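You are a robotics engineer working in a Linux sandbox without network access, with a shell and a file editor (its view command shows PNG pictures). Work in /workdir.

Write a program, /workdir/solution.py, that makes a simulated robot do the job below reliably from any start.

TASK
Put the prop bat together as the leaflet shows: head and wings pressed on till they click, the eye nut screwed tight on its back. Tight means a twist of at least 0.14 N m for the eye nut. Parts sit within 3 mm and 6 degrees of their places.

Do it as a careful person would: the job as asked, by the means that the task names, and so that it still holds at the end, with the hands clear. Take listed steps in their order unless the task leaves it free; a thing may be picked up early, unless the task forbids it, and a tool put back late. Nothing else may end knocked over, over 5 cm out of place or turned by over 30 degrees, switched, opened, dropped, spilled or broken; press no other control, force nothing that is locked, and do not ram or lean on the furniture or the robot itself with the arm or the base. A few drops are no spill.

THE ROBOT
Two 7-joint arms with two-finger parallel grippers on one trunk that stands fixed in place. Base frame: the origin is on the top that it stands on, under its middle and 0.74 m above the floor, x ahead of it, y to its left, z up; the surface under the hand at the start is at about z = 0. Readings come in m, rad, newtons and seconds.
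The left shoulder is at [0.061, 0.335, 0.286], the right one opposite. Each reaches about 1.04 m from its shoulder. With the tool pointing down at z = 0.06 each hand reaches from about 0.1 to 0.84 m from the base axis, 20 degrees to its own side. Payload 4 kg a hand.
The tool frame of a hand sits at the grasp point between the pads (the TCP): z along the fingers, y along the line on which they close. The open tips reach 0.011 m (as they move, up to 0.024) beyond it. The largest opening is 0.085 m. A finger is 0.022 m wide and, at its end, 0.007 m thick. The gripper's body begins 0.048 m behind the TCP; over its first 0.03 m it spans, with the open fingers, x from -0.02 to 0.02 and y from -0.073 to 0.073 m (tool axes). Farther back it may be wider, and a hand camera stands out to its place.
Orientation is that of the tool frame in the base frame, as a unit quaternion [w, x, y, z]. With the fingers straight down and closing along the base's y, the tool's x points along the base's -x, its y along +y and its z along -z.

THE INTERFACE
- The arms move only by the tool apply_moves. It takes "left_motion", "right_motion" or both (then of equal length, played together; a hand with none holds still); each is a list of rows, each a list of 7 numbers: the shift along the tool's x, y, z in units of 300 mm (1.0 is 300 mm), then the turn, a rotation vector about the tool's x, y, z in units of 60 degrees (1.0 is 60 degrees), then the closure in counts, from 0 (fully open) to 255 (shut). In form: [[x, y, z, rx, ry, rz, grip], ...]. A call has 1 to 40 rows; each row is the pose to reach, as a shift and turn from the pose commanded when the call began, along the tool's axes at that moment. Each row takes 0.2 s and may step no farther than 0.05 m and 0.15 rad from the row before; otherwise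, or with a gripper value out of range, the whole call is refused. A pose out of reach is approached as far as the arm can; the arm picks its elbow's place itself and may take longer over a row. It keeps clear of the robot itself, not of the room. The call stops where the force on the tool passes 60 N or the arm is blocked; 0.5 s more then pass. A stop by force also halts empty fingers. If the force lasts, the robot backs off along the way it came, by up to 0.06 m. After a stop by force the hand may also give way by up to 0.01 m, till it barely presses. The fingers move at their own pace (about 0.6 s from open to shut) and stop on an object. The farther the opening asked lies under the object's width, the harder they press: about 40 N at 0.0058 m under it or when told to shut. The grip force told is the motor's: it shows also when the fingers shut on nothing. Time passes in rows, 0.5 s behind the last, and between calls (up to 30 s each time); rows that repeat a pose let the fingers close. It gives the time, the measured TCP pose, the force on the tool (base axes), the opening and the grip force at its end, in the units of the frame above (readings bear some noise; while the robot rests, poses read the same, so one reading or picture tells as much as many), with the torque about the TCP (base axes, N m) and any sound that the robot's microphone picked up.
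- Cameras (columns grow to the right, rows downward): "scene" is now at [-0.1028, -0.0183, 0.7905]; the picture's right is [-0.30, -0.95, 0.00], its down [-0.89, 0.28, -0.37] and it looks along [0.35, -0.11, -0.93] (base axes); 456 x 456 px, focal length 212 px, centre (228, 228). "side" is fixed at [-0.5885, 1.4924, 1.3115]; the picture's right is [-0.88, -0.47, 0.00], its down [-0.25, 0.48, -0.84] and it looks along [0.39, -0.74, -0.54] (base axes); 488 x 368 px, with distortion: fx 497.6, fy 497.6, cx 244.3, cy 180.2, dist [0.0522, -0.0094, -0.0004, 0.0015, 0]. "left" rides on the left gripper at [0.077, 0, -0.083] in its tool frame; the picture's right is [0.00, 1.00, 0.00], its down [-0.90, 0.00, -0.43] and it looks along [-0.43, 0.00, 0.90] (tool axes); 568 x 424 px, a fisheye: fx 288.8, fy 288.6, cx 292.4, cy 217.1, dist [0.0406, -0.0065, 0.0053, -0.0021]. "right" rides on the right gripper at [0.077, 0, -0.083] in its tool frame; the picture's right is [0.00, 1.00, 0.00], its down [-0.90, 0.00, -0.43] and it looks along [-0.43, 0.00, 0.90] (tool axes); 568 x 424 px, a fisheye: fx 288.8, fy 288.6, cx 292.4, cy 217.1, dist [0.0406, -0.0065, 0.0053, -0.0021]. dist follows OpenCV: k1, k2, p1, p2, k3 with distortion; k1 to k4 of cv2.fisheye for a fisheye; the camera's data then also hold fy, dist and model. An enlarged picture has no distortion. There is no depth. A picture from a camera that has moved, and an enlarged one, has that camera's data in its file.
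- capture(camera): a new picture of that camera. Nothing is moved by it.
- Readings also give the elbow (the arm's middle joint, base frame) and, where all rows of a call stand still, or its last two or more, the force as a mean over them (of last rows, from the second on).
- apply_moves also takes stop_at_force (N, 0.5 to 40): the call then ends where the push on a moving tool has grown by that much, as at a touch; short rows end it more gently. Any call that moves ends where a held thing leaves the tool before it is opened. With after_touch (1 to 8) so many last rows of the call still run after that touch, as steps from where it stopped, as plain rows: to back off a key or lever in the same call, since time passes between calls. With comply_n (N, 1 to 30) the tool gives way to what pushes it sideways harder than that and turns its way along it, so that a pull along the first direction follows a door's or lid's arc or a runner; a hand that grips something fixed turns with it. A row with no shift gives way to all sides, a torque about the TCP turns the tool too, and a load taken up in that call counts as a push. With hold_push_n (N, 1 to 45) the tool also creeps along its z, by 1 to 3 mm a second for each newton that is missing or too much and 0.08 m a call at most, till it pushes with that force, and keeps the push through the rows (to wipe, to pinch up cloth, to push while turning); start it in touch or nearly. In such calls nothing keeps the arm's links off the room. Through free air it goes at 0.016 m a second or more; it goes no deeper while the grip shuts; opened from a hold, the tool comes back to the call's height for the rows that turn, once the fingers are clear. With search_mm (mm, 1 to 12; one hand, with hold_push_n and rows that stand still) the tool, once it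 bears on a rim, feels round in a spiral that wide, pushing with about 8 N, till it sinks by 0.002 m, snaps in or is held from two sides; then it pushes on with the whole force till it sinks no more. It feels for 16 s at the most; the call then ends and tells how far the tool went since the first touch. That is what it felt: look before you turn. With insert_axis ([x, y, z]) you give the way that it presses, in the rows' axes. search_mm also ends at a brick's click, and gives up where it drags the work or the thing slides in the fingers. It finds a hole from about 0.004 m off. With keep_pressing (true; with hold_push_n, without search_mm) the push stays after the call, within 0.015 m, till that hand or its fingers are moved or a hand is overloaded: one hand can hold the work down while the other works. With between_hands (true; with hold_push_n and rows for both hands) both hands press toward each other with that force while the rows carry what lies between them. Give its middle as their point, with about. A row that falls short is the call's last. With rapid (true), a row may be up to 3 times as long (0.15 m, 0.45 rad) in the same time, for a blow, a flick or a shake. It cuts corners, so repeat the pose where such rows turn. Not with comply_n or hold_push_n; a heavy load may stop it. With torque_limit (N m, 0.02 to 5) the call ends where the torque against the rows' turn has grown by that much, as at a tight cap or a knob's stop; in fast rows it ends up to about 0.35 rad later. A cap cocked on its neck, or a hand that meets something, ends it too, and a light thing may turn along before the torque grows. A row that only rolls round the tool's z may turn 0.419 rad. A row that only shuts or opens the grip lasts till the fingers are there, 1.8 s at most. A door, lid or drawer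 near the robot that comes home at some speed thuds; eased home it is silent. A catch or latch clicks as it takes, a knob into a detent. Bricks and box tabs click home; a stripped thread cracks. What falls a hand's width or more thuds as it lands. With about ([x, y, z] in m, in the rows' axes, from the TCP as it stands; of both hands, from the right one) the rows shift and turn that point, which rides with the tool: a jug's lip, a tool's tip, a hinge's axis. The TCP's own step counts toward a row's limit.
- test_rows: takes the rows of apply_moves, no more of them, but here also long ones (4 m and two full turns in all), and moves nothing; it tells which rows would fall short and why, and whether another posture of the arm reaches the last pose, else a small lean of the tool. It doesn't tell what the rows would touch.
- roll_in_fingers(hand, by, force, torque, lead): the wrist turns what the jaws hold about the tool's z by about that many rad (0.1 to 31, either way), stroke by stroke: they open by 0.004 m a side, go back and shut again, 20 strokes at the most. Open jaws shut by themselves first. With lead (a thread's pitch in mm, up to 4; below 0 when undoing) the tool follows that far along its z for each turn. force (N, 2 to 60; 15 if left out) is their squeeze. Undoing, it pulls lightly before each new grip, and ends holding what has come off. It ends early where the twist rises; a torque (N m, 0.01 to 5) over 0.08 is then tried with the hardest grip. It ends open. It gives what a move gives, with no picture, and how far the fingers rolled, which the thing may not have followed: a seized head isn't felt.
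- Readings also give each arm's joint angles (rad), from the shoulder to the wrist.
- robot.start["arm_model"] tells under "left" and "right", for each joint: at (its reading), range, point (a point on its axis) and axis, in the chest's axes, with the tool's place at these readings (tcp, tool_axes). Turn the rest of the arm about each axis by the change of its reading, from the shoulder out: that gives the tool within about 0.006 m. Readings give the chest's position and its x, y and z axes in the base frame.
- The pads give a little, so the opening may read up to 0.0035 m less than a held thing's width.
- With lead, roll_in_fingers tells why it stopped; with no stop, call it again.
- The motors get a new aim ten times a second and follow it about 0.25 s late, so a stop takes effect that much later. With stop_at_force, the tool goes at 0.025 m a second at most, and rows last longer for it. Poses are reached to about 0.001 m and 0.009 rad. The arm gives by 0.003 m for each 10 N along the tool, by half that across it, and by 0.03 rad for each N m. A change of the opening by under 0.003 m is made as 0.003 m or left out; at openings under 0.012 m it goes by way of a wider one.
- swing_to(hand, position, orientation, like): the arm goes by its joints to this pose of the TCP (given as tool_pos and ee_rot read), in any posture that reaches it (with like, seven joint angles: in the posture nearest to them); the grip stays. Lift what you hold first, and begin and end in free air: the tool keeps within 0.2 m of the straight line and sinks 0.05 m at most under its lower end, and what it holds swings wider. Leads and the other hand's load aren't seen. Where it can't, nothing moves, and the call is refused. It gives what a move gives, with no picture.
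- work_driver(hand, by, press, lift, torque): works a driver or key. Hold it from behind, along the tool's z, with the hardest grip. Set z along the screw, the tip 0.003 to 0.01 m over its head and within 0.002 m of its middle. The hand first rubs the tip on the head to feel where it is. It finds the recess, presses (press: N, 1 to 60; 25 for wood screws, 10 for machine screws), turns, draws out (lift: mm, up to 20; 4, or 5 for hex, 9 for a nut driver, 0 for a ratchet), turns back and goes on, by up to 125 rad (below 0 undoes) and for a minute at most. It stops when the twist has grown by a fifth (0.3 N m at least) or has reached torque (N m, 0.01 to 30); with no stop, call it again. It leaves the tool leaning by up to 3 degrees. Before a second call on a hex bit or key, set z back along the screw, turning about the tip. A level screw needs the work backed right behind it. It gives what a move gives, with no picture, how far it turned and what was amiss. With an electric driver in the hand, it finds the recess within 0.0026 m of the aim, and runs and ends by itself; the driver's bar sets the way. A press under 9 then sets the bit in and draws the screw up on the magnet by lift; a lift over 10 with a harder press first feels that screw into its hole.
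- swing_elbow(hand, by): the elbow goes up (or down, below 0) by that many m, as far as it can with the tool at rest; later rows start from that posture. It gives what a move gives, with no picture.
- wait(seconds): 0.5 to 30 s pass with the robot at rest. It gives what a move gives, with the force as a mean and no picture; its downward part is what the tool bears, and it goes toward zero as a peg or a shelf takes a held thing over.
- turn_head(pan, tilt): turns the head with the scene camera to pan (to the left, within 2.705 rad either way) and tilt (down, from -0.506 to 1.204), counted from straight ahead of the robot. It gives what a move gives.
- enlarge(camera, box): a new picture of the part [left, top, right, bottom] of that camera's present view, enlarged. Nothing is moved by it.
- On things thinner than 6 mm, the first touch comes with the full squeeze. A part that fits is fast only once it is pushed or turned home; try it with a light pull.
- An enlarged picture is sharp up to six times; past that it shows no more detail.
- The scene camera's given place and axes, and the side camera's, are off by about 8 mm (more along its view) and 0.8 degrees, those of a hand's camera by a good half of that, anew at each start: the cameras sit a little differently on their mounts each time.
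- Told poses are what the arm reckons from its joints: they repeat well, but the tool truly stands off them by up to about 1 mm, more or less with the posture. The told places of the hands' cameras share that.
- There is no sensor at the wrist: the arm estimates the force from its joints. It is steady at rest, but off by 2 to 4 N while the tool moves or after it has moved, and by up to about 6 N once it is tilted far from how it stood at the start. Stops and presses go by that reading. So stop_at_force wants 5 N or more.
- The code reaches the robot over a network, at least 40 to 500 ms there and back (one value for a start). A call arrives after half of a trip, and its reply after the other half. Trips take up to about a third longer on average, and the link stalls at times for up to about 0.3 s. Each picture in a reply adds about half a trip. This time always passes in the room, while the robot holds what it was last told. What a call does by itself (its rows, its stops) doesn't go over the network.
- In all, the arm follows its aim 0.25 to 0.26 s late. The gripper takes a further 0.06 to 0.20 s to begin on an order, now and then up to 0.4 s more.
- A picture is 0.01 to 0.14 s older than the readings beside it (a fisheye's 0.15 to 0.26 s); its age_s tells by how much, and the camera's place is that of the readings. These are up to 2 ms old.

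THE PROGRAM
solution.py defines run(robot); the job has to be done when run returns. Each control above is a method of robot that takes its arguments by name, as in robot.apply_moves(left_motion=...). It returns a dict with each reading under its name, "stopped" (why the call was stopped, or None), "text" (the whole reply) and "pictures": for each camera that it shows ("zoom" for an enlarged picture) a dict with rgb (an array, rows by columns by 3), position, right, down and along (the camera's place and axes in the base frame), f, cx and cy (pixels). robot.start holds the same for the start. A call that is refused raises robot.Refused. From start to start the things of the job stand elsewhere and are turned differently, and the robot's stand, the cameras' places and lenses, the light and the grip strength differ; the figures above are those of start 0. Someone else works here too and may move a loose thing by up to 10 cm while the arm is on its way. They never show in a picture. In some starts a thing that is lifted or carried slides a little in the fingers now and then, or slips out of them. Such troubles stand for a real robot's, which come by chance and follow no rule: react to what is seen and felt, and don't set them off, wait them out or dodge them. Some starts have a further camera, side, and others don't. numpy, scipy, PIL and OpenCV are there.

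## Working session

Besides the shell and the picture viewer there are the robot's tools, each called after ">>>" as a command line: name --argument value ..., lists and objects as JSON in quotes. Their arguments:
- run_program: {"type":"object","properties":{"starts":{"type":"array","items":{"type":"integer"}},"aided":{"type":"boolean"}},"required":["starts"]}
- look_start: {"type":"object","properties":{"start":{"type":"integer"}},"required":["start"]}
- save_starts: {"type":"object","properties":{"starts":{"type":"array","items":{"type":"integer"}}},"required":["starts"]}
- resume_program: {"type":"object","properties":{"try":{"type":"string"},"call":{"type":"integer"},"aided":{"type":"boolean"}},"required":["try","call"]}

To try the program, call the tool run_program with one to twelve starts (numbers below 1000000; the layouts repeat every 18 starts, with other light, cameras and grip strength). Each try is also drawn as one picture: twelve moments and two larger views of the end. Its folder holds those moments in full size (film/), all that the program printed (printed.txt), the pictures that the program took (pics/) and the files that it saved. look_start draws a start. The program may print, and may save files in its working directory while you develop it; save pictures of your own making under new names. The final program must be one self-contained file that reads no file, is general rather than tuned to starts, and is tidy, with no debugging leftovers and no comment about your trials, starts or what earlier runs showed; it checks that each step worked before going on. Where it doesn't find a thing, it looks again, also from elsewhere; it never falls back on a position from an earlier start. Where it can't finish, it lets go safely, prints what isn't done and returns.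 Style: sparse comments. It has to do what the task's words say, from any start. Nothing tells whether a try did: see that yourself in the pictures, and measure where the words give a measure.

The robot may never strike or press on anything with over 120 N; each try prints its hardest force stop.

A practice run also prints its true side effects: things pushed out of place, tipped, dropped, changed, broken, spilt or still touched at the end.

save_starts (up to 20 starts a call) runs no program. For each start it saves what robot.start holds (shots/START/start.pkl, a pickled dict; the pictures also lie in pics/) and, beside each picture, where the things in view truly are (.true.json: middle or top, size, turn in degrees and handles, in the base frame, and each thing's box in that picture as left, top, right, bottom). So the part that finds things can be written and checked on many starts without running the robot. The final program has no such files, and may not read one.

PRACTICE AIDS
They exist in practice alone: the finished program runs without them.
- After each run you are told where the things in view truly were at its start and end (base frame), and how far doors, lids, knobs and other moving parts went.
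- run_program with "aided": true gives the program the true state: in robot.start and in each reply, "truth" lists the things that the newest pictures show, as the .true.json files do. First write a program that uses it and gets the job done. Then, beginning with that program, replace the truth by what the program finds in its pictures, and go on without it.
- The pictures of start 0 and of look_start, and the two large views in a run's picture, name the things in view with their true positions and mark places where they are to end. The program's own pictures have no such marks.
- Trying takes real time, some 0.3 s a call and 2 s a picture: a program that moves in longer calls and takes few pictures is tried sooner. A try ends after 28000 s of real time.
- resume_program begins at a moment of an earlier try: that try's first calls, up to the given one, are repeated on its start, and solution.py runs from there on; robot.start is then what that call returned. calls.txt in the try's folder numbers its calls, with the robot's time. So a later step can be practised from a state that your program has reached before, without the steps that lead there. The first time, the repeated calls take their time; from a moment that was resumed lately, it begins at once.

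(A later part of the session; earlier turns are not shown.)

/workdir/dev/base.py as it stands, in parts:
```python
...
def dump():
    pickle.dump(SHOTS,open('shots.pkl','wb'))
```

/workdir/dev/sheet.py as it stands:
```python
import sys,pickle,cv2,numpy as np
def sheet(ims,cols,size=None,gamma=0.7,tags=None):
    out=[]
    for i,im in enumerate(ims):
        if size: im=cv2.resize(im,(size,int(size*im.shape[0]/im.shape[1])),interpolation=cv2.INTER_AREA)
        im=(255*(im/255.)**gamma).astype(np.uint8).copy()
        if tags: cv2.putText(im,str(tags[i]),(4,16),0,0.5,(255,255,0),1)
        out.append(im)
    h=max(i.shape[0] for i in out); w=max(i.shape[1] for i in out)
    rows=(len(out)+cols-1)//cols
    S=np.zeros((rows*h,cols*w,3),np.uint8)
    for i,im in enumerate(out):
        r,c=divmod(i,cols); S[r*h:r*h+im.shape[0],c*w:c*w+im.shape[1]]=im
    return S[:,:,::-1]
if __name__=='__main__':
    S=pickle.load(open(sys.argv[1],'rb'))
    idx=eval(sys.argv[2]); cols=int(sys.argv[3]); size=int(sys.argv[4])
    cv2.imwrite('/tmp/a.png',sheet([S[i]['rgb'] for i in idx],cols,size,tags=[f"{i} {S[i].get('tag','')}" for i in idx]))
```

View /tmp/b.png

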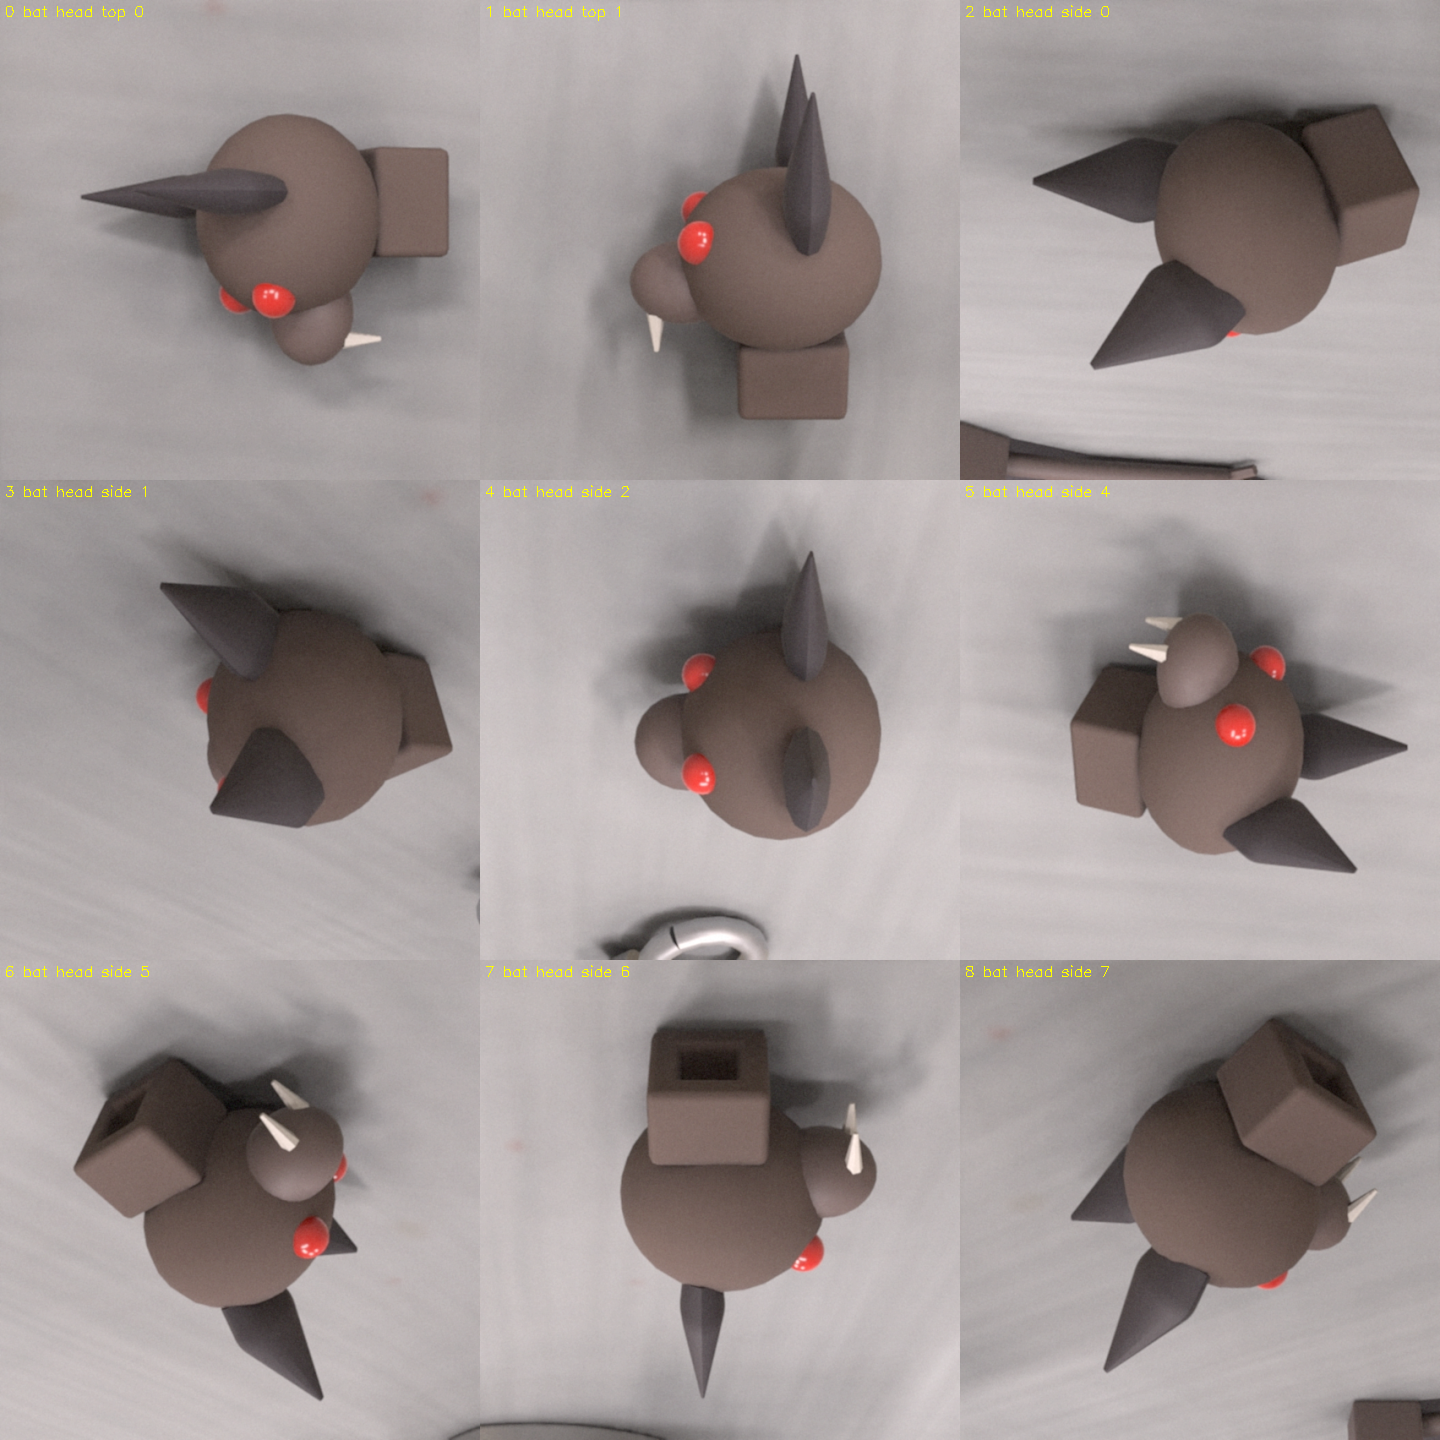

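View /tmp/a.png

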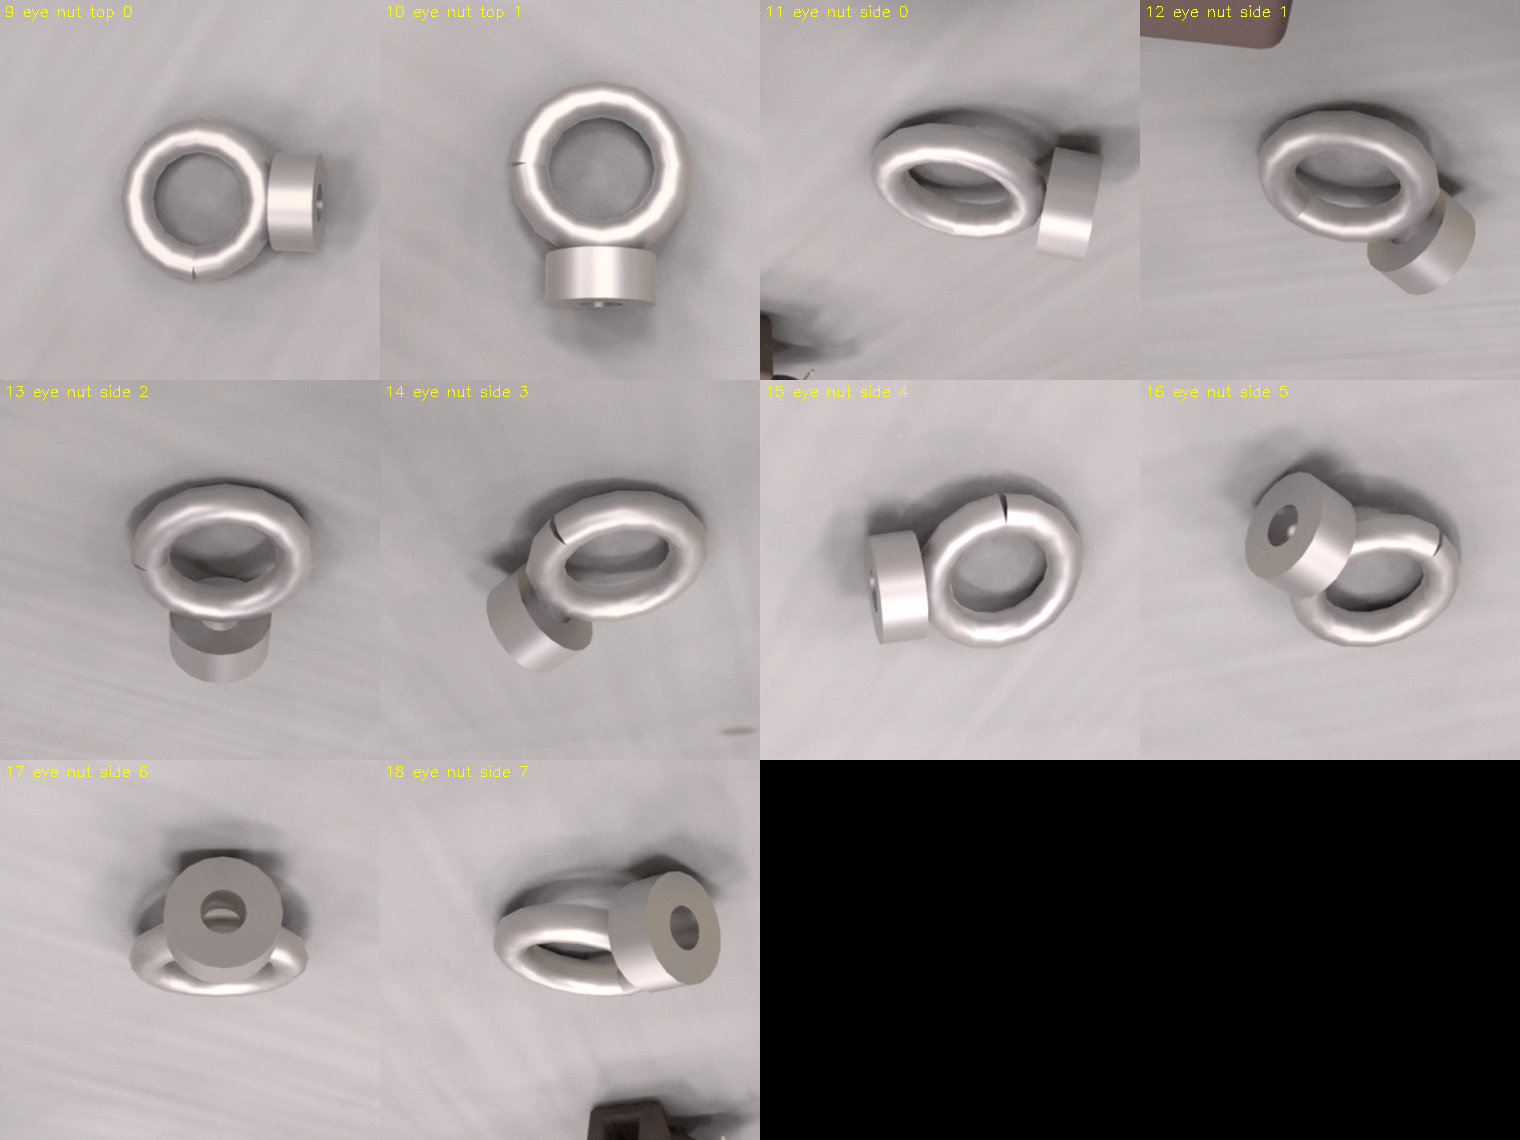

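```bash
cd /workdir; python3 dev/sheet.py runs/004_start11/shots.pkl "[19,24,20,21,23,25]" 3 500;  cp /tmp/a.png /tmp/b.png;python3 dev/sheet.py runs/004_start11/shots.pkl "[28,30,31,32,33,34]" 3 500
```

```text
(no output)
```

View /tmp/b.png

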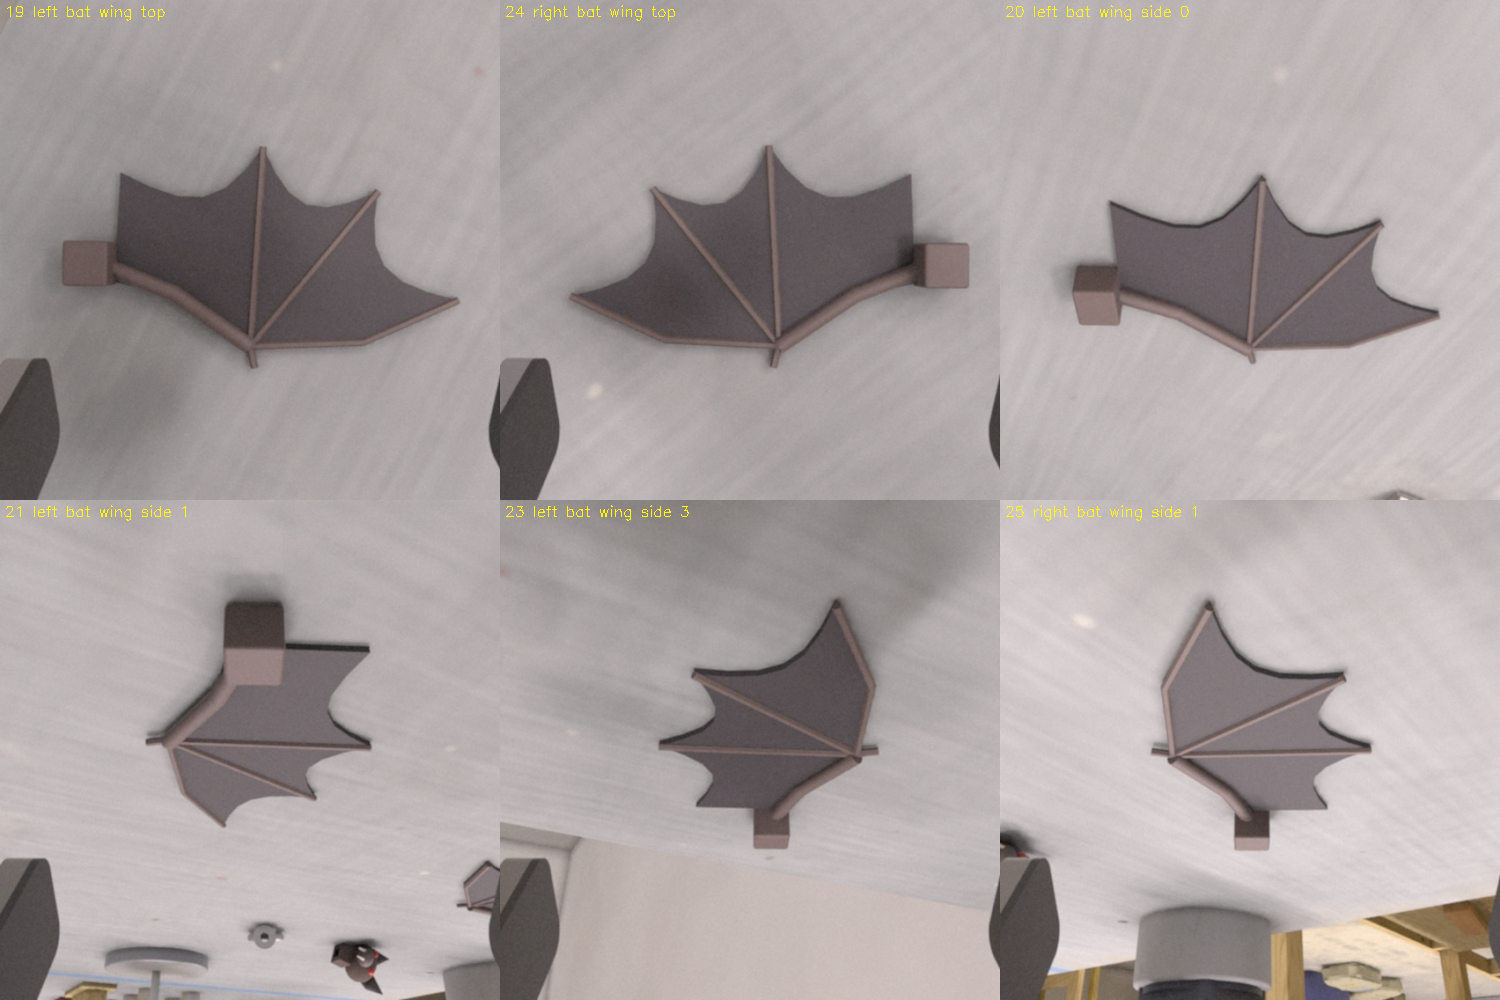

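View /tmp/a.png

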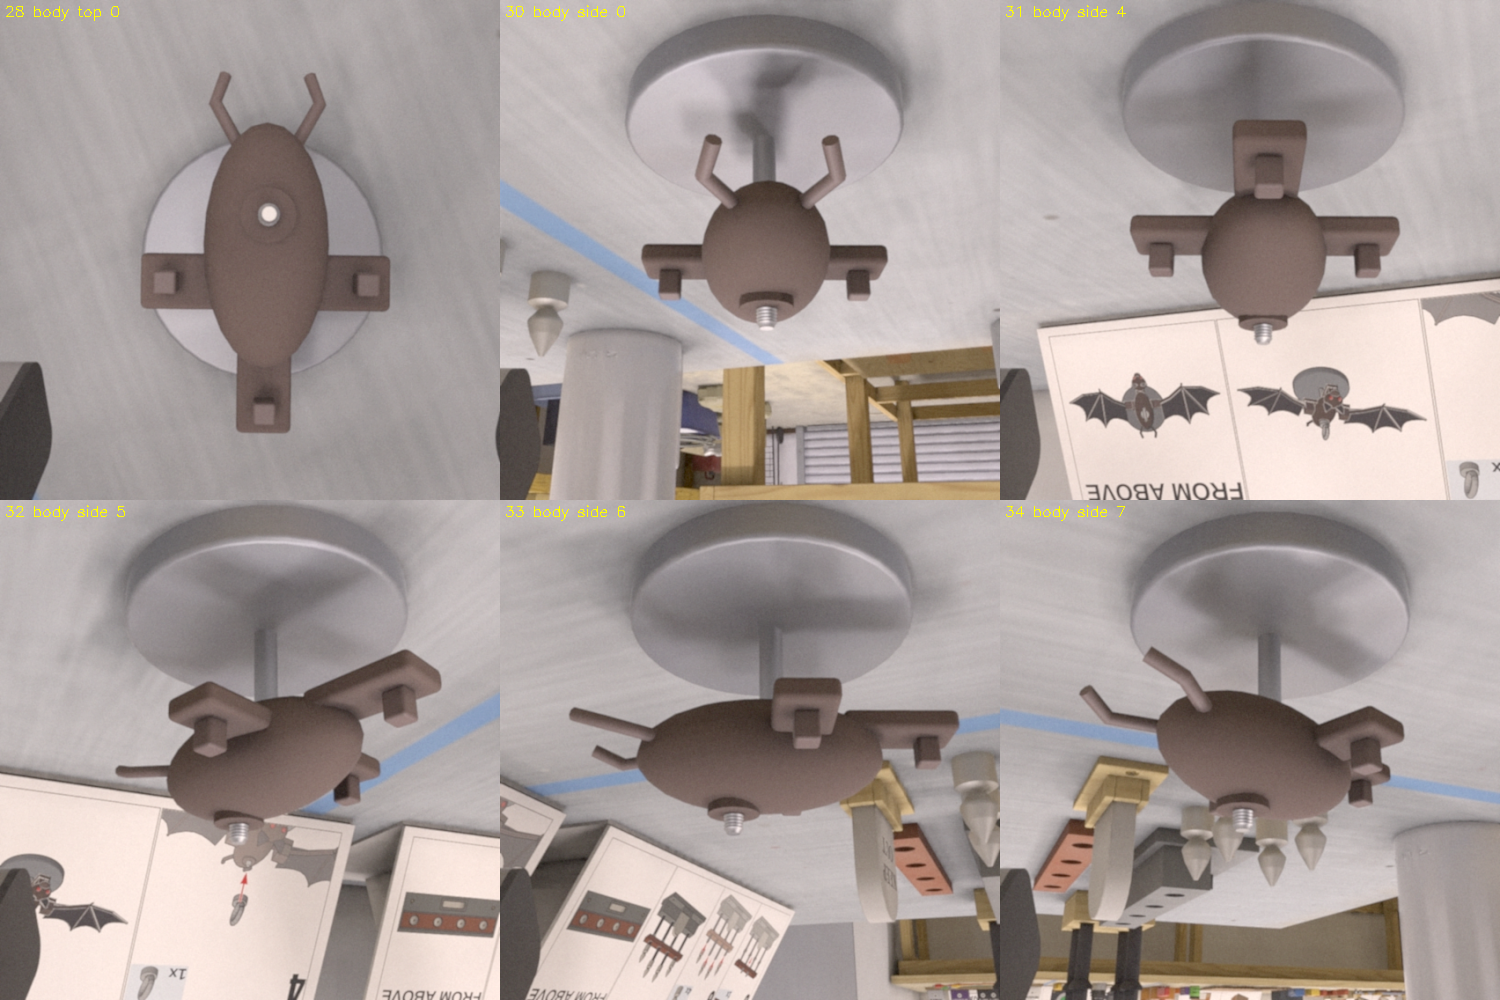

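```bash
cd /workdir; cat > dev/geo.py <<'E'
import numpy as np, cv2, pickle, sys
from scipy.spatial import ConvexHull
from scipy.spatial.transform import Rotation as Rot
from scipy.ndimage import map_coordinates, gaussian_filter1d
def rv(v): return Rot.from_rotvec(v).as_matrix()
def rz(a): return rv([0,0,a])
def rx(a): return rv([a,0,0])
def box(x0,x1,y0,y1,z0,z1): return np.array([[x,y,z] for x in (x0,x1) for y in (y0,y1) for z in (z0,z1)],float)
def ball(c,r,n=20):
    a=np.arange(n)*2*np.pi/n; b=np.linspace(-np.pi/2,np.pi/2,n//2+1)[1:-1]
    p=[[np.cos(u)*np.cos(v),np.sin(u)*np.cos(v),np.sin(v)] for u in a for v in b]+[[0,0,1],[0,0,-1]]
    return np.array(c)+np.array(p)*r
def rod(a,b,r,r2=None,n=12):
    a=np.array(a,float); b=np.array(b,float); d=(b-a)/np.linalg.norm(b-a)
    u=np.cross(d,[0,0,1] if abs(d[2])<0.9 else [0,1,0]); u/=np.linalg.norm(u); v=np.cross(d,u)
    t=np.arange(n)*2*np.pi/n; c=np.outer(np.cos(t),u)+np.outer(np.sin(t),v)
    return np.vstack([a+r*c,b+(r if r2 is None else r2)*c])
class Model:
    def __init__(s,hulls,skip=()):
        s.V=np.vstack(hulls)*1e-3; s.parts=[]; E=[];N=[];H=[]; o=0
        for k,p in enumerate(hulls):
            h=ConvexHull(p); s.parts.append(o+h.vertices)
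            if k not in skip:
              for i,(tri,nb) in enumerate(zip(h.simplices,h.neighbors)):
                for j in range(3):
                    if nb[j]>i and h.equations[i,:3]@h.equations[nb[j],:3]<0.99999:
                        E.append([o+tri[(j+1)%3],o+tri[(j+2)%3]]); N.append([h.equations[i,:3],h.equations[nb[j],:3]]); H.append(k)
            o+=len(p)
        s.E=np.array(E); s.N=np.array(N); s.H=np.array(H)
def proj(c,P):
    Q=(P-c['p'])@c['R']
    return Q[:,:2]/Q[:,2:]*c['f']+c['c']
def mask(m,c,R,t,shape):
    M=np.zeros(shape,np.uint8); uv=proj(c,m.V@R.T+t)
    for ix in m.parts:
        cv2.fillConvexPoly(M,cv2.convexHull(np.round(uv[ix]*16).astype(np.int32)),1,cv2.LINE_8,4)
    return M
def contour(m,c,R,t,shape,gap=4):
    e=R.T@(c['p']-t); a=m.V[m.E[:,0]]; b=m.V[m.E[:,1]]
    f=np.einsum('ijk,ik->ij',m.N,e-a)>0; ix=np.nonzero(f[:,0]!=f[:,1])[0]
    ua=proj(c,a[ix]@R.T+t); ub=proj(c,b[ix]@R.T+t); L=np.linalg.norm(ub-ua,axis=1)+1e-9; cum=np.cumsum(L)
    s=np.arange(gap/2,cum[-1],gap); k=np.searchsorted(cum,s); al=1-(cum[k]-s)/L[k]; ix=ix[k]
    P=a[ix]+al[:,None]*(b[ix]-a[ix]); uv=proj(c,P@R.T+t)
    d=(ub-ua)[k]/L[k,None]; n=np.c_[d[:,1],-d[:,0]]
    out=proj(c,(P+1e-4*m.N[ix].sum(1))@R.T+t)-uv; n*=np.sign((n*out).sum(1))[:,None]
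    M=mask(m,c,R,t,shape); q=np.round(uv+2.2*n).astype(int)
    ok=(q>=3).all(1)&(q[:,0]<shape[1]-3)&(q[:,1]<shape[0]-3)
    ok[ok]=M[q[ok,1],q[ok,0]]==0
    return ix[ok],al[ok],uv[ok],n[ok]
def cam(z):
    R=np.array([z['right'],z['down'],z['along']]).T; R=Rot.from_matrix(R).as_matrix()
    return dict(p=np.array(z['position']),R=R,f=z['f'],c=np.array([z['cx'],z['cy']])-0.5)
def edges(img,uv,n,w,pol=True):
    s=np.arange(-w-4,w+4.01,0.5); q=uv[:,None]+s[None,:,None]*n[:,None]
    pr=np.stack([map_coordinates(img[:,:,k],[q[...,1],q[...,0]],order=1,mode='nearest') for k in range(3)],-1)
    g=gaussian_filter1d(pr,2.0,axis=1,order=1)*2
    lum=g.mean(-1); ch=g-lum[...,None]
    st=np.sqrt((np.maximum(lum,-0.3*lum) if pol else lum)**2+9*(ch**2).sum(-1))
    sc=st*np.exp(-0.5*(s/w)**2*1.5); sc[:,:8]=0; sc[:,-8:]=0
    pk=(st>=np.roll(st,1,1))&(st>=np.roll(st,-1,1)); sc=sc*pk
    k=sc.argmax(1).clip(1,len(s)-2); i=np.arange(len(k)); a,b,c=st[i,k-1],st[i,k],st[i,k+1]
    return s[k]+0.25*(a-c)/np.minimum(a-2*b+c,-1e-9), b*(sc.max(1)>0)
def m_body(p):
    g=lambda k:p[k]
    H=[ball([p['tx'],0,p['tz']],[p['ta'],p['tb'],p['tc']],28),
       box(20,p['fx'],-p['fw'],p['fw'],p['fz0'],p['fz1']),
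       box(p['sx']-p['sw'],p['sx']+p['sw'],-p['sy'],p['sy'],p['sz0'],p['sz1']),
       box(p['px']-p['pw'],p['px']+p['pw'],-p['pw'],p['pw'],p['fz0']+1,p['pz']),
       rod([p['bx'],0,65],[p['bx'],0,p['bz']],p['br'],n=24)]
    for s in (1,-1):
        H+=[box(p['qx']-p['pw'],p['qx']+p['pw'],s*p['qy']-p['pw'],s*p['qy']+p['pw'],p['sz0']+1,p['qz']),
            rod([-32,s*p['l0y'],p['l0z']],[p['l1x'],s*p['l1y'],p['l1z']],p['lr']),rod([p['l1x'],s*p['l1y'],p['l1z']],[p['l2x'],s*p['l2y'],p['l2z']],p['lr'])]
    H+=[rod([p['bx'],0,70],[p['bx'],0,p['uz']],p['ur'],n=16)]
    return H
def m_disc(p): return [rod([0,0,0],[0,0,p['dh']],48,n=48)]
def m_head(p):
    w=p['w']
    H=[box(-w,w,-w,w,0,p['bh']),ball([p['hx'],0,p['hz']],[p['ha'],p['hb'],p['hc']],24),ball([p['nx'],0,p['nz']],[p['na'],p['nb'],p['nc']],16)]
    for s in (1,-1):
        H+=[np.vstack([ball([p['ex'],s*p['ey'],p['ez']],[p['et'],p['ew'],p['eh']],8),ball([p['ex'],s*p['ty'],p['tz']],0.4,6)]),ball([p['ix'],s*p['iy'],p['iz']],p['ir'],10)]
    return H
def m_nut(p):
    H=[rod([0,0,0],[0,0,p['ch']],p['cr'],n=24)]
    def ring(a):
        t=np.arange(12)*np.pi/6; r=p['R']+p['r']*np.cos(t)
        return np.c_[r*np.cos(a),p['r']*np.sin(t),p['cz']+r*np.sin(a)]
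    a=np.linspace(0,2*np.pi,19)
    return H+[np.vstack([ring(a[i]),ring(a[i+1])]) for i in range(18)]
NW=15
def m_wing(p,s=1):
    H=[box(-p['w'],p['w'],-p['w'],p['w'],0,16)]
    O=np.array([[p[f'x{i}'],p[f'y{i}']] for i in range(NW)]); W=np.array([p['wx'],p['wy']])
    def slab(Q): return np.array([[x,y,z] for x,y in Q for z in (0,p['th'])])
    for i in range(NW-1): H.append(slab([W,O[i],O[i+1]]))
    H+=[rod([p['a0'],8,p['az']],[p['a1x'],p['a1y'],p['az']],p['ar']),rod([p['a1x'],p['a1y'],p['az']],[*W,p['az']],p['ar']),rod([*W,2],[p['cx'],p['cy'],2],1.3),
        slab([O[0],[p['a0'],p['y0']],[p['a1x'],p['a1y']]]),slab([O[0],W,[p['a1x'],p['a1y']]])]
    return [h*[1,s,1] for h in H]
E
cat > /tmp/w.py <<'E'
import sys; sys.path.insert(0,'dev')
from geo import *
S=pickle.load(open('runs/004_start11/shots.pkl','rb'))
def back(i,uv,z,sc=568/500):
    c=cam(S[i]); d=c['R']@np.r_[(np.array(uv)*sc-c['c'])/c['f'],1]; return c['p']+d*(z-c['p'][2])/d[2]
o=back(19,(86,263),0.016); R=rz(np.radians(28))
for uv in [(121,173),(150,187),(185,197),(208,196),(230,186),(250,170),(263,147),(275,175),(290,193),(307,205),(328,207),(355,203),(379,191),(374,220),(376,245),(385,264),(405,279),(430,291),(459,300),(365,342),(252,346),(255,367),(177,296),(117,270),(116,243)]:
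    print(uv,(R.T@(back(19,uv,0.002)-o)*1e3).round(1))
print(o)
E
python3 /tmp/w.py
```

```text
(121, 173) [-33.9   9.2 -14. ]
(150, 187) [-28.6  20.2 -14. ]
(185, 197) [-24.9  33.5 -14. ]
(208, 196) [-25.3  42.3 -14. ]
(230, 186) [-29.1  50.6 -14. ]
(250, 170) [-35.2  58.2 -14. ]
(263, 147) [-43.9  63.1 -14. ]
(275, 175) [-33.3  67.6 -14. ]
(290, 193) [-26.5  73.3 -14. ]
(307, 205) [-21.9  79.8 -14. ]
(328, 207) [-21.2  87.8 -14. ]
(355, 203) [-22.7  98.  -14. ]
(379, 191) [-27.3 107.1 -14. ]
(374, 220) [-16.3 105.2 -14. ]
(376, 245) [ -6.8 106.  -14. ]
(385, 264) [  0.4 109.4 -14. ]
(405, 279) [  6. 117. -14.]
(430, 291) [ 10.6 126.4 -14. ]
(459, 300) [ 13.9 137.4 -14. ]
(365, 342) [ 29.9 101.8 -14. ]
(252, 346) [ 31.5  59.1 -14. ]
(255, 367) [ 39.5  60.2 -14. ]
(177, 296) [ 12.7  30.6 -14. ]
(117, 270) [  2.9   7.8 -14. ]
(116, 243) [ -7.4   7.4 -14. ]
[ 0.45523906 -0.32814201  0.016     ]
```

```bash
cd /workdir; cat > dev/fitgeo.py <<'E'
import sys; sys.path.insert(0,'dev')
from geo import *
import json,os
S=pickle.load(open('runs/004_start11/shots.pkl','rb'))
P={'body':dict(tx=-3,tz=56,ta=39.5,tb=20,tc=18,fx=58,fw=9,fz0=45,fz1=50,sx=9,sw=9,sy=41,sz0=48,sz1=54,px=49,pw=3.5,pz=58,bx=-12,bz=76,br=9,qx=9,qy=32,qz=62,l0y=8,l0z=54,l1x=-50,l1y=17,l1z=50,l2x=-61,l2y=14,l2z=48,lr=2.2,uz=83,ur=3),
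'head':dict(w=8,bh=13,hx=1.5,hz=22,ha=14,hb=14.5,hc=13,nx=17,nz=19,na=7,nb=7,nc=6,ex=-2,ey=9.5,ez=33,et=3,ew=6.5,eh=6.5,ty=17,tz=50,ix=12.5,iy=7,iz=27,ir=3),
'nut':dict(ch=8,cr=8.5,R=12,r=3,cz=22)}
O=[(-33.9,9.2),(-26,24),(-25,42),(-31,53),(-43.9,63),(-27,73),(-21.2,84),(-22.7,98),(-27.3,107),(-9,105.5),(0.4,109.4),(8,121),(13.9,137.4),(30.5,101.8),(32.5,62)]
P['wing']=dict(w=8,wx=31,wy=59,th=2.5,a0=3,az=3,a1x=12.7,a1y=30.6,ar=3,cx=39.5,cy=60.2,**{f'{a}{i}':o[j] for i,o in enumerate(O) for j,a in enumerate('xy')})
def pose(c,yaw,tilt,mid):
    R=rz(np.radians(yaw))@rx(np.radians(tilt)); return [R,np.array(c)-R@np.array(mid)*1e-3]
OB={'head':('head',m_head,pose([0.188,-0.031,0.016],-84,71,[5.5,0,25]),range(0,9)),
'nut':('nut',m_nut,pose([0.285,-0.032,0.006],-148,102,[0,0,18.5]),range(9,19)),
'lw':('wing',m_wing,pose([0.424,-0.277,0.008],28,0,[-2.5,63.5,8]),range(19,24)),
'rw':('wing',lambda p:m_wing(p,-1),pose([0.188,-0.196,0.008],52,0,[-2.5,-63.5,8]),range(24,28)),
'body':('body',m_body,pose([0.323,0.11,0.042],158,0,[-1.5,0,42]),range(28,35))}
he=np.zeros(6)
if os.path.exists('dev/geo.pkl') and len(sys.argv)>2:
    P0,poses,he=pickle.load(open('dev/geo.pkl','rb'))
    for k in P: P[k].update({a:b for a,b in P0[k].items() if a in P[k]})
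    for k in OB: OB[k][2][:]=poses[k]
def hc(c,he): return dict(c,p=c['p']+c['R']@he[:3],R=c['R']@rv(he[3:]))
IM=[np.log(cv2.GaussianBlur(z['rgb'].astype(np.float32),(0,0),1.0)+12) for z in S]
keys=[(g,k) for g in P for k in P[g]]; ki={k:i for i,k in enumerate(keys)}; ng=len(keys); on=list(OB)
for it,wmm in enumerate(eval(sys.argv[1])):
    nx=ng+6+6*len(OB); A=np.zeros((nx,nx)); B=np.zeros(nx); st=[]
    for oi,name in enumerate(on):
        g,fn,(R,t),views=OB[name]; m=Model(fn(P[g]))
        dV={k:(np.vstack(fn(dict(P[g],**{k:P[g][k]+0.01})))*1e-3-m.V)/0.01 for k in P[g]}
        rr=[]
        for i in views:
            c0=cam(S[i]); c=hc(c0,he); ix,al,uv,n=contour(m,c,R,t,(568,568)); pm=c['f']/np.linalg.norm(t-c['p'])*1e-3
            d,s=edges(IM[i],uv,n,max(3,wmm*pm),name!='nut')
            pt=lambda V:V[m.E[ix,0]]*(1-al[:,None])+V[m.E[ix,1]]*al[:,None]
            X=pt(m.V); J=np.zeros((len(d),nx)); f=lambda c,R,t,X:((proj(c,X@R.T+t)-uv)*n).sum(1)/pm
            if wmm<=2.5:
              for k in P[g]: J[:,ki[g,k]]=f(c,R,t,X+pt(dV[k])*0.01)/0.01
            for j in range(6):
                e=np.zeros(6); e[j]=1e-5
                J[:,ng+j]=f(hc(c0,he+e),R,t,X)/1e-5*(1e-3 if j<3 else 1e-2)
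                J[:,ng+6+6*oi+j]=f(c,R@rv(e[3:]),t+e[:3],X)/1e-5*(1e-3 if j<3 else 1e-2)
            r=d/pm; w=np.minimum(s/0.03,1)/(1+(r/(0.25*wmm))**2)
            A+=J.T@(J*w[:,None]); B+=J.T@(w*r); rr.append(np.median(abs(r)))
        st.append(f'{name} {np.mean(rr):.2f}')
    D=np.r_[np.full(ng,1.0),np.full(nx-ng,0.05)]
    for oi,name in enumerate(on):
        if name in('body','lw','rw'): D[ng+6+6*oi+3:ng+6+6*oi+5]=1e7
    x=np.linalg.solve(A+np.diag(D),B)
    for k,i in ki.items(): P[k[0]][k[1]]+=x[i]
    he=he+x[ng:ng+6]*np.repeat([1e-3,1e-2],3)
    for oi,name in enumerate(on):
        e=x[ng+6+6*oi:][:6]; ps=OB[name][2]; ps[0]=ps[0]@rv(e[3:]*1e-2); ps[1]=ps[1]+e[:3]*1e-3
print(st,he[:3]*1e3,np.degrees(he[3:]))
pickle.dump((P,{k:OB[k][2] for k in OB},he),open('dev/geo.pkl','wb'))
for g in P: print(g,{k:round(float(v),2) for k,v in P[g].items()})
for k in OB: print(k,(OB[k][2][1]*1e3).round(2),Rot.from_matrix(OB[k][2][0]).as_euler('xyz',degrees=True).round(2))
from sheet import sheet
out={}
for name in on:
    g,fn,(R,t),views=OB[name]; m=Model(fn(P[g]))
    for i in views:
        im=S[i]['rgb'].copy()
        for u in contour(m,hc(cam(S[i]),he),R,t,(568,568),3)[2]: cv2.circle(im,tuple(np.round(u).astype(int).tolist()),1,(0,255,0),-1)
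        out[i]=im
cv2.imwrite('/tmp/a.png',sheet([out[i] for i in (0,2,5,7,9,11,19,25,28,30,32,33)],4,380))
E
time python3 dev/fitgeo.py "[8]*6+[5]*6+[3]*4+[2.5]*6+[1.5]*6+[0.8]*8"
```

```text
['head 0.11', 'nut 0.14', 'lw 0.24', 'rw 0.25', 'body 0.14'] [-5.33987369  1.51848979  3.8300607 ] [ 0.41726093  0.22641746 -0.31354178]
body {'tx': -3.65, 'tz': 56.1, 'ta': 38.74, 'tb': 19.78, 'tc': 17.82, 'fx': 57.76, 'fw': 8.81, 'fz0': 43.96, 'fz1': 49.05, 'sx': 8.27, 'sw': 8.74, 'sy': 39.56, 'sz0': 49.97, 'sz1': 55.26, 'px': 49.11, 'pw': 3.11, 'pz': 58.6, 'bx': -11.81, 'bz': 74.85, 'br': 7.94, 'qx': 8.75, 'qy': 31.01, 'qz': 62.21, 'l0y': 7.11, 'l0z': 53.33, 'l1x': -49.54, 'l1y': 16.98, 'l1z': 52.12, 'l2x': -59.59, 'l2y': 14.05, 'l2z': 48.1, 'lr': 2.0, 'uz': 80.44, 'ur': 2.74}
head {'w': 7.71, 'bh': 11.17, 'hx': 1.79, 'hz': 22.43, 'ha': 14.96, 'hb': 16.01, 'hc': 13.03, 'nx': 15.98, 'nz': 18.78, 'na': 7.8, 'nb': 7.48, 'nc': 6.0, 'ex': -1.24, 'ey': 10.14, 'ez': 33.62, 'et': 3.61, 'ew': 7.88, 'eh': 6.8, 'ty': 15.44, 'tz': 49.4, 'ix': 13.13, 'iy': 7.52, 'iz': 27.16, 'ir': 3.06}
nut {'ch': 7.56, 'cr': 8.52, 'R': 11.43, 'r': 3.01, 'cz': 21.54}
wing {'w': 7.71, 'wx': 27.87, 'wy': 58.28, 'th': 2.28, 'a0': 1.46, 'az': 2.77, 'a1x': 8.44, 'a1y': 29.12, 'ar': 4.79, 'cx': 37.63, 'cy': 59.81, 'x0': -33.87, 'y0': 8.26, 'x1': -25.88, 'y1': 27.76, 'x2': -25.26, 'y2': 39.81, 'x3': -30.56, 'y3': 50.39, 'x4': -43.99, 'y4': 61.24, 'x5': -27.3, 'y5': 71.31, 'x6': -21.95, 'y6': 81.73, 'x7': -24.05, 'y7': 93.94, 'x8': -28.83, 'y8': 104.1, 'x9': -9.54, 'y9': 103.56, 'x10': -0.61, 'y10': 107.54, 'x11': 5.78, 'y11': 115.77, 'x12': 11.92, 'y12': 136.2, 'x13': 28.98, 'y13': 99.39, 'x14': 30.97, 'y14': 62.96}
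head [210.39 -23.22   7.49] [ 7.081e+01  4.000e-02 -8.340e+01]
nut [294.16 -48.22   9.72] [ 102.13    0.27 -147.87]
lw [ 4.5713e+02 -3.3142e+02  2.9000e-01] [ 0.  -0.  27.3]
rw [ 140.12 -154.39    0.51] [-0.   -0.   52.39]
body [321.17 109.36   1.78] [  0.     0.   157.81]
real	0m21.461s
user	0m40.684s
sys	0m0.475s
```

View /tmp/a.png

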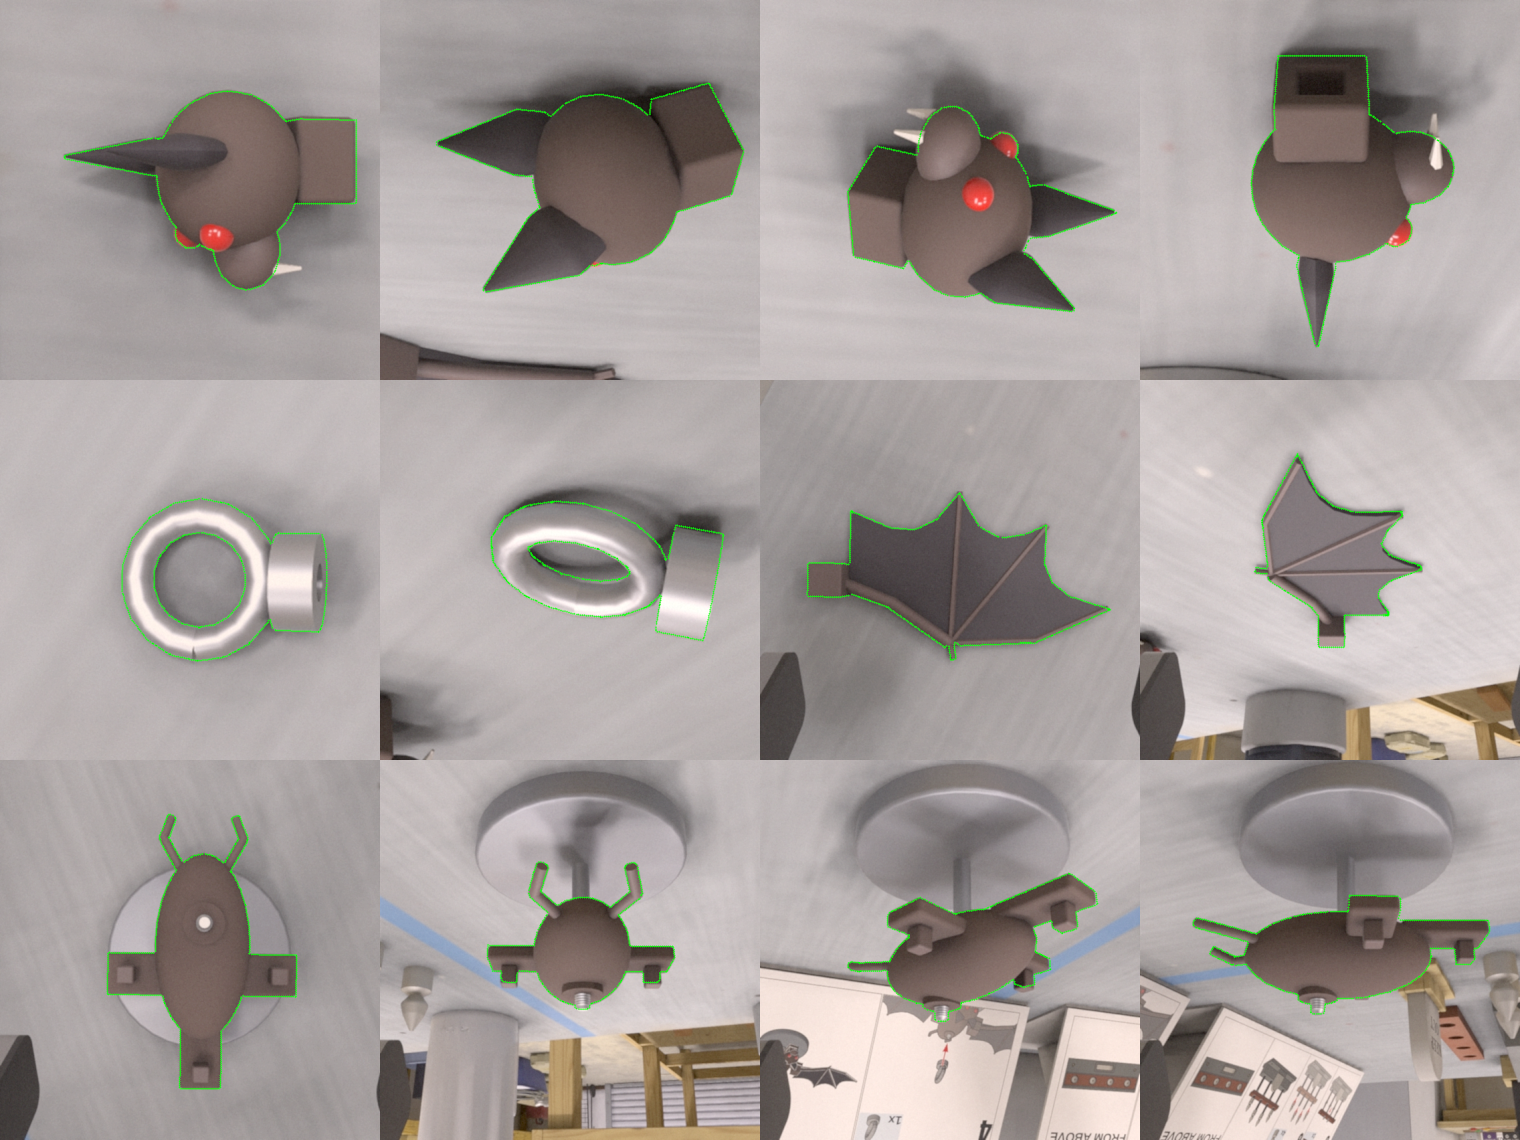

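```bash
cd /workdir; python3 - <<'E'
s=open('dev/geo.py').read()
s=s.replace("    H+=[rod([p['bx'],0,70],[p['bx'],0,p['uz']],p['ur'],n=16)]\n","    H+=[rod([p['bx'],0,70],[p['bx'],0,p['uz']],p['ur'],n=16),rod([0,0,0],[0,0,p['dh']],p['dr'],n=48),rod([0,0,5],[0,0,50],p['pr'],n=16)]\n")
s=s.replace("box(-p['w'],p['w'],-p['w'],p['w'],0,16)","box(-p['w'],p['w'],-p['w'],p['w'],0,p['h'])")
s=s.replace("rod([p['a0'],8,p['az']],[p['a1x'],p['a1y'],p['az']],p['ar']),rod([p['a1x'],p['a1y'],p['az']],[*W,p['az']],p['ar']),rod([*W,2],[p['cx'],p['cy'],2],1.3),","rod([p['a0'],8,p['az']],[p['a1x'],p['a1y'],p['az']],p['ar']),rod([p['a1x'],p['a1y'],p['az']],[*W,p['az']],p['ar']),rod([*W,p['rz']],[p['cx'],p['cy'],p['rz']],p['rr']),\n        *[rod([*W,p['rz']],[p[f'r{i}x'],p[f'r{i}y'],p['rz']],p['rr'],n=8) for i in range(3)],rod([p['r2x'],p['r2y'],p['rz']],[p['r3x'],p['r3y'],p['rz']],p['rr'],n=8),")
s=s.replace("for i in range(NW-1): H","for i in range(NW-2): H")
open('dev/geo.py','w').write(s)
s=open('dev/fitgeo.py').read()
s=s.replace("ur=3)","ur=3,dh=8,dr=48,pr=4)").replace("P['wing']=dict(","P['wing']=dict(h=16,rz=2.6,rr=1.3,r0x=-44,r0y=61.2,r1x=-28.5,r1y=104,r2x=28,r2y=99.5,r3x=11.5,r3y=135.5,")
s=s.replace("def hc(","""if len(sys.argv)>3:
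    b=P['body']
    for k in 'tz fz0 fz1 sz0 sz1 pz bz qz l0z l1z l2z uz'.split(): b[k]+=1.8
    b.update(qz=66,pz=60,uz=83); OB['body'][2][1][2]-=0.0018
    P['wing'].update(ar=3,az=3.5,a0=2.5,a1x=11,a1y=29,wx=29.5,wy=58,x13=28,x12=11.5)
def hc(""")
s=s.replace("            A+=J.T@(J*w[:,None]); B+=J.T@(w*r); rr.append(np.median(abs(r)))","""            if wmm<=1.5:
                K=np.linalg.solve(n.T@(n*w[:,None])+np.eye(2)*1.0,(n*w[:,None]).T); r=r-n@(K@r)
                w=np.minimum(s/0.03,1)/(1+(r/0.15)**2); K=np.linalg.solve(n.T@(n*w[:,None])+np.eye(2)*3.0,(n*w[:,None]).T)
                r=d/pm; W=np.diag(w)-(n*w[:,None])@K; A+=J.T@W@J; B+=J.T@W@r; rr.append(np.median(abs(r-n@(K@r)))); continue
            A+=J.T@(J*w[:,None]); B+=J.T@(w*r); rr.append(np.median(abs(r)))""")
s=s.replace("(0,2,5,7,9,11,19,25,28,30,32,33)],4,380","(19,21,23,30,31,33)],3,500")
open('dev/fitgeo.py','w').write(s)
E
python3 dev/fitgeo.py "[2.5]*2+[1.5]*14+[1.0]*14" 1 1;  python3 - <<'E'
import pickle,cv2,numpy as np
S=pickle.load(open('/workdir/runs/004_start11/shots.pkl','rb'))
a=S[7]['rgb'][60:220,180:360]; b=S[31]['rgb'][110:270,220:400]; c=S[33]['rgb'][300:420,200:335]; d=S[17]['rgb'][130:350,210:458]
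o=np.hstack([cv2.resize((255*(x/255.)**g).astype(np.uint8),(400,356),interpolation=cv2.INTER_CUBIC) for x,g in ((a,0.4),(b,.5),(c,.8),(d,.8))])
cv2.imwrite('/tmp/b.png',o[:,:,::-1])
E
```

```text
['head 0.06', 'nut 0.08', 'lw 0.14', 'rw 0.15', 'body 0.10'] [-4.83348882  1.85142924  4.27138205] [ 0.49931864  0.07346912 -0.24745605]
body {'tx': -4.0, 'tz': 58.03, 'ta': 38.6, 'tb': 19.71, 'tc': 17.71, 'fx': 57.28, 'fw': 8.8, 'fz0': 46.02, 'fz1': 51.08, 'sx': 7.95, 'sw': 8.55, 'sy': 39.33, 'sz0': 51.82, 'sz1': 57.23, 'px': 48.76, 'pw': 3.1, 'pz': 60.64, 'bx': -11.98, 'bz': 76.76, 'br': 7.9, 'qx': 7.94, 'qy': 30.87, 'qz': 66.59, 'l0y': 6.97, 'l0z': 55.27, 'l1x': -49.78, 'l1y': 16.9, 'l1z': 54.03, 'l2x': -59.75, 'l2y': 13.97, 'l2z': 50.0, 'lr': 1.98, 'uz': 82.66, 'ur': 2.76, 'dh': 11.06, 'dr': 47.82, 'pr': 3.78}
head {'w': 7.75, 'bh': 11.14, 'hx': 1.86, 'hz': 22.29, 'ha': 14.91, 'hb': 15.96, 'hc': 12.97, 'nx': 15.83, 'nz': 18.59, 'na': 8.0, 'nb': 7.51, 'nc': 6.0, 'ex': -1.18, 'ey': 10.11, 'ez': 33.55, 'et': 3.58, 'ew': 7.88, 'eh': 6.8, 'ty': 15.42, 'tz': 49.24, 'ix': 13.22, 'iy': 7.45, 'iz': 27.0, 'ir': 3.01}
nut {'ch': 7.57, 'cr': 8.49, 'R': 11.37, 'r': 3.01, 'cz': 21.48}
wing {'h': 15.14, 'rz': 1.51, 'rr': 1.73, 'r0x': -44.3, 'r0y': 61.14, 'r1x': -28.76, 'r1y': 104.08, 'r2x': 26.77, 'r2y': 99.86, 'r3x': 10.31, 'r3y': 134.47, 'w': 7.7, 'wx': 29.07, 'wy': 60.12, 'th': 2.11, 'a0': 2.16, 'az': 2.8, 'a1x': 8.87, 'a1y': 29.69, 'ar': 4.38, 'cx': 37.07, 'cy': 59.44, 'x0': -33.76, 'y0': 8.28, 'x1': -25.77, 'y1': 28.46, 'x2': -25.44, 'y2': 39.53, 'x3': -29.87, 'y3': 49.06, 'x4': -43.68, 'y4': 61.26, 'x5': -28.17, 'y5': 70.9, 'x6': -22.01, 'y6': 80.73, 'x7': -24.45, 'y7': 93.25, 'x8': -28.88, 'y8': 103.77, 'x9': -10.11, 'y9': 103.54, 'x10': -1.57, 'y10': 107.31, 'x11': 4.38, 'y11': 114.42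, 'x12': 11.39, 'y12': 135.03, 'x13': 28.52, 'y13': 99.22, 'x14': 30.97, 'y14': 62.96}
head [210.29 -23.27   7.62] [ 7.075e+01 -8.000e-02 -8.358e+01]
nut [294.09 -48.21   9.9 ] [ 102.24    0.32 -148.2 ]
lw [ 4.5713e+02 -3.3165e+02  4.5000e-01] [ 0.   -0.   26.96]
rw [ 140.03 -154.42    0.51] [-0.   -0.   52.63]
body [3.2094e+02 1.0942e+02 5.0000e-02] [  0.     0.   157.78]
```

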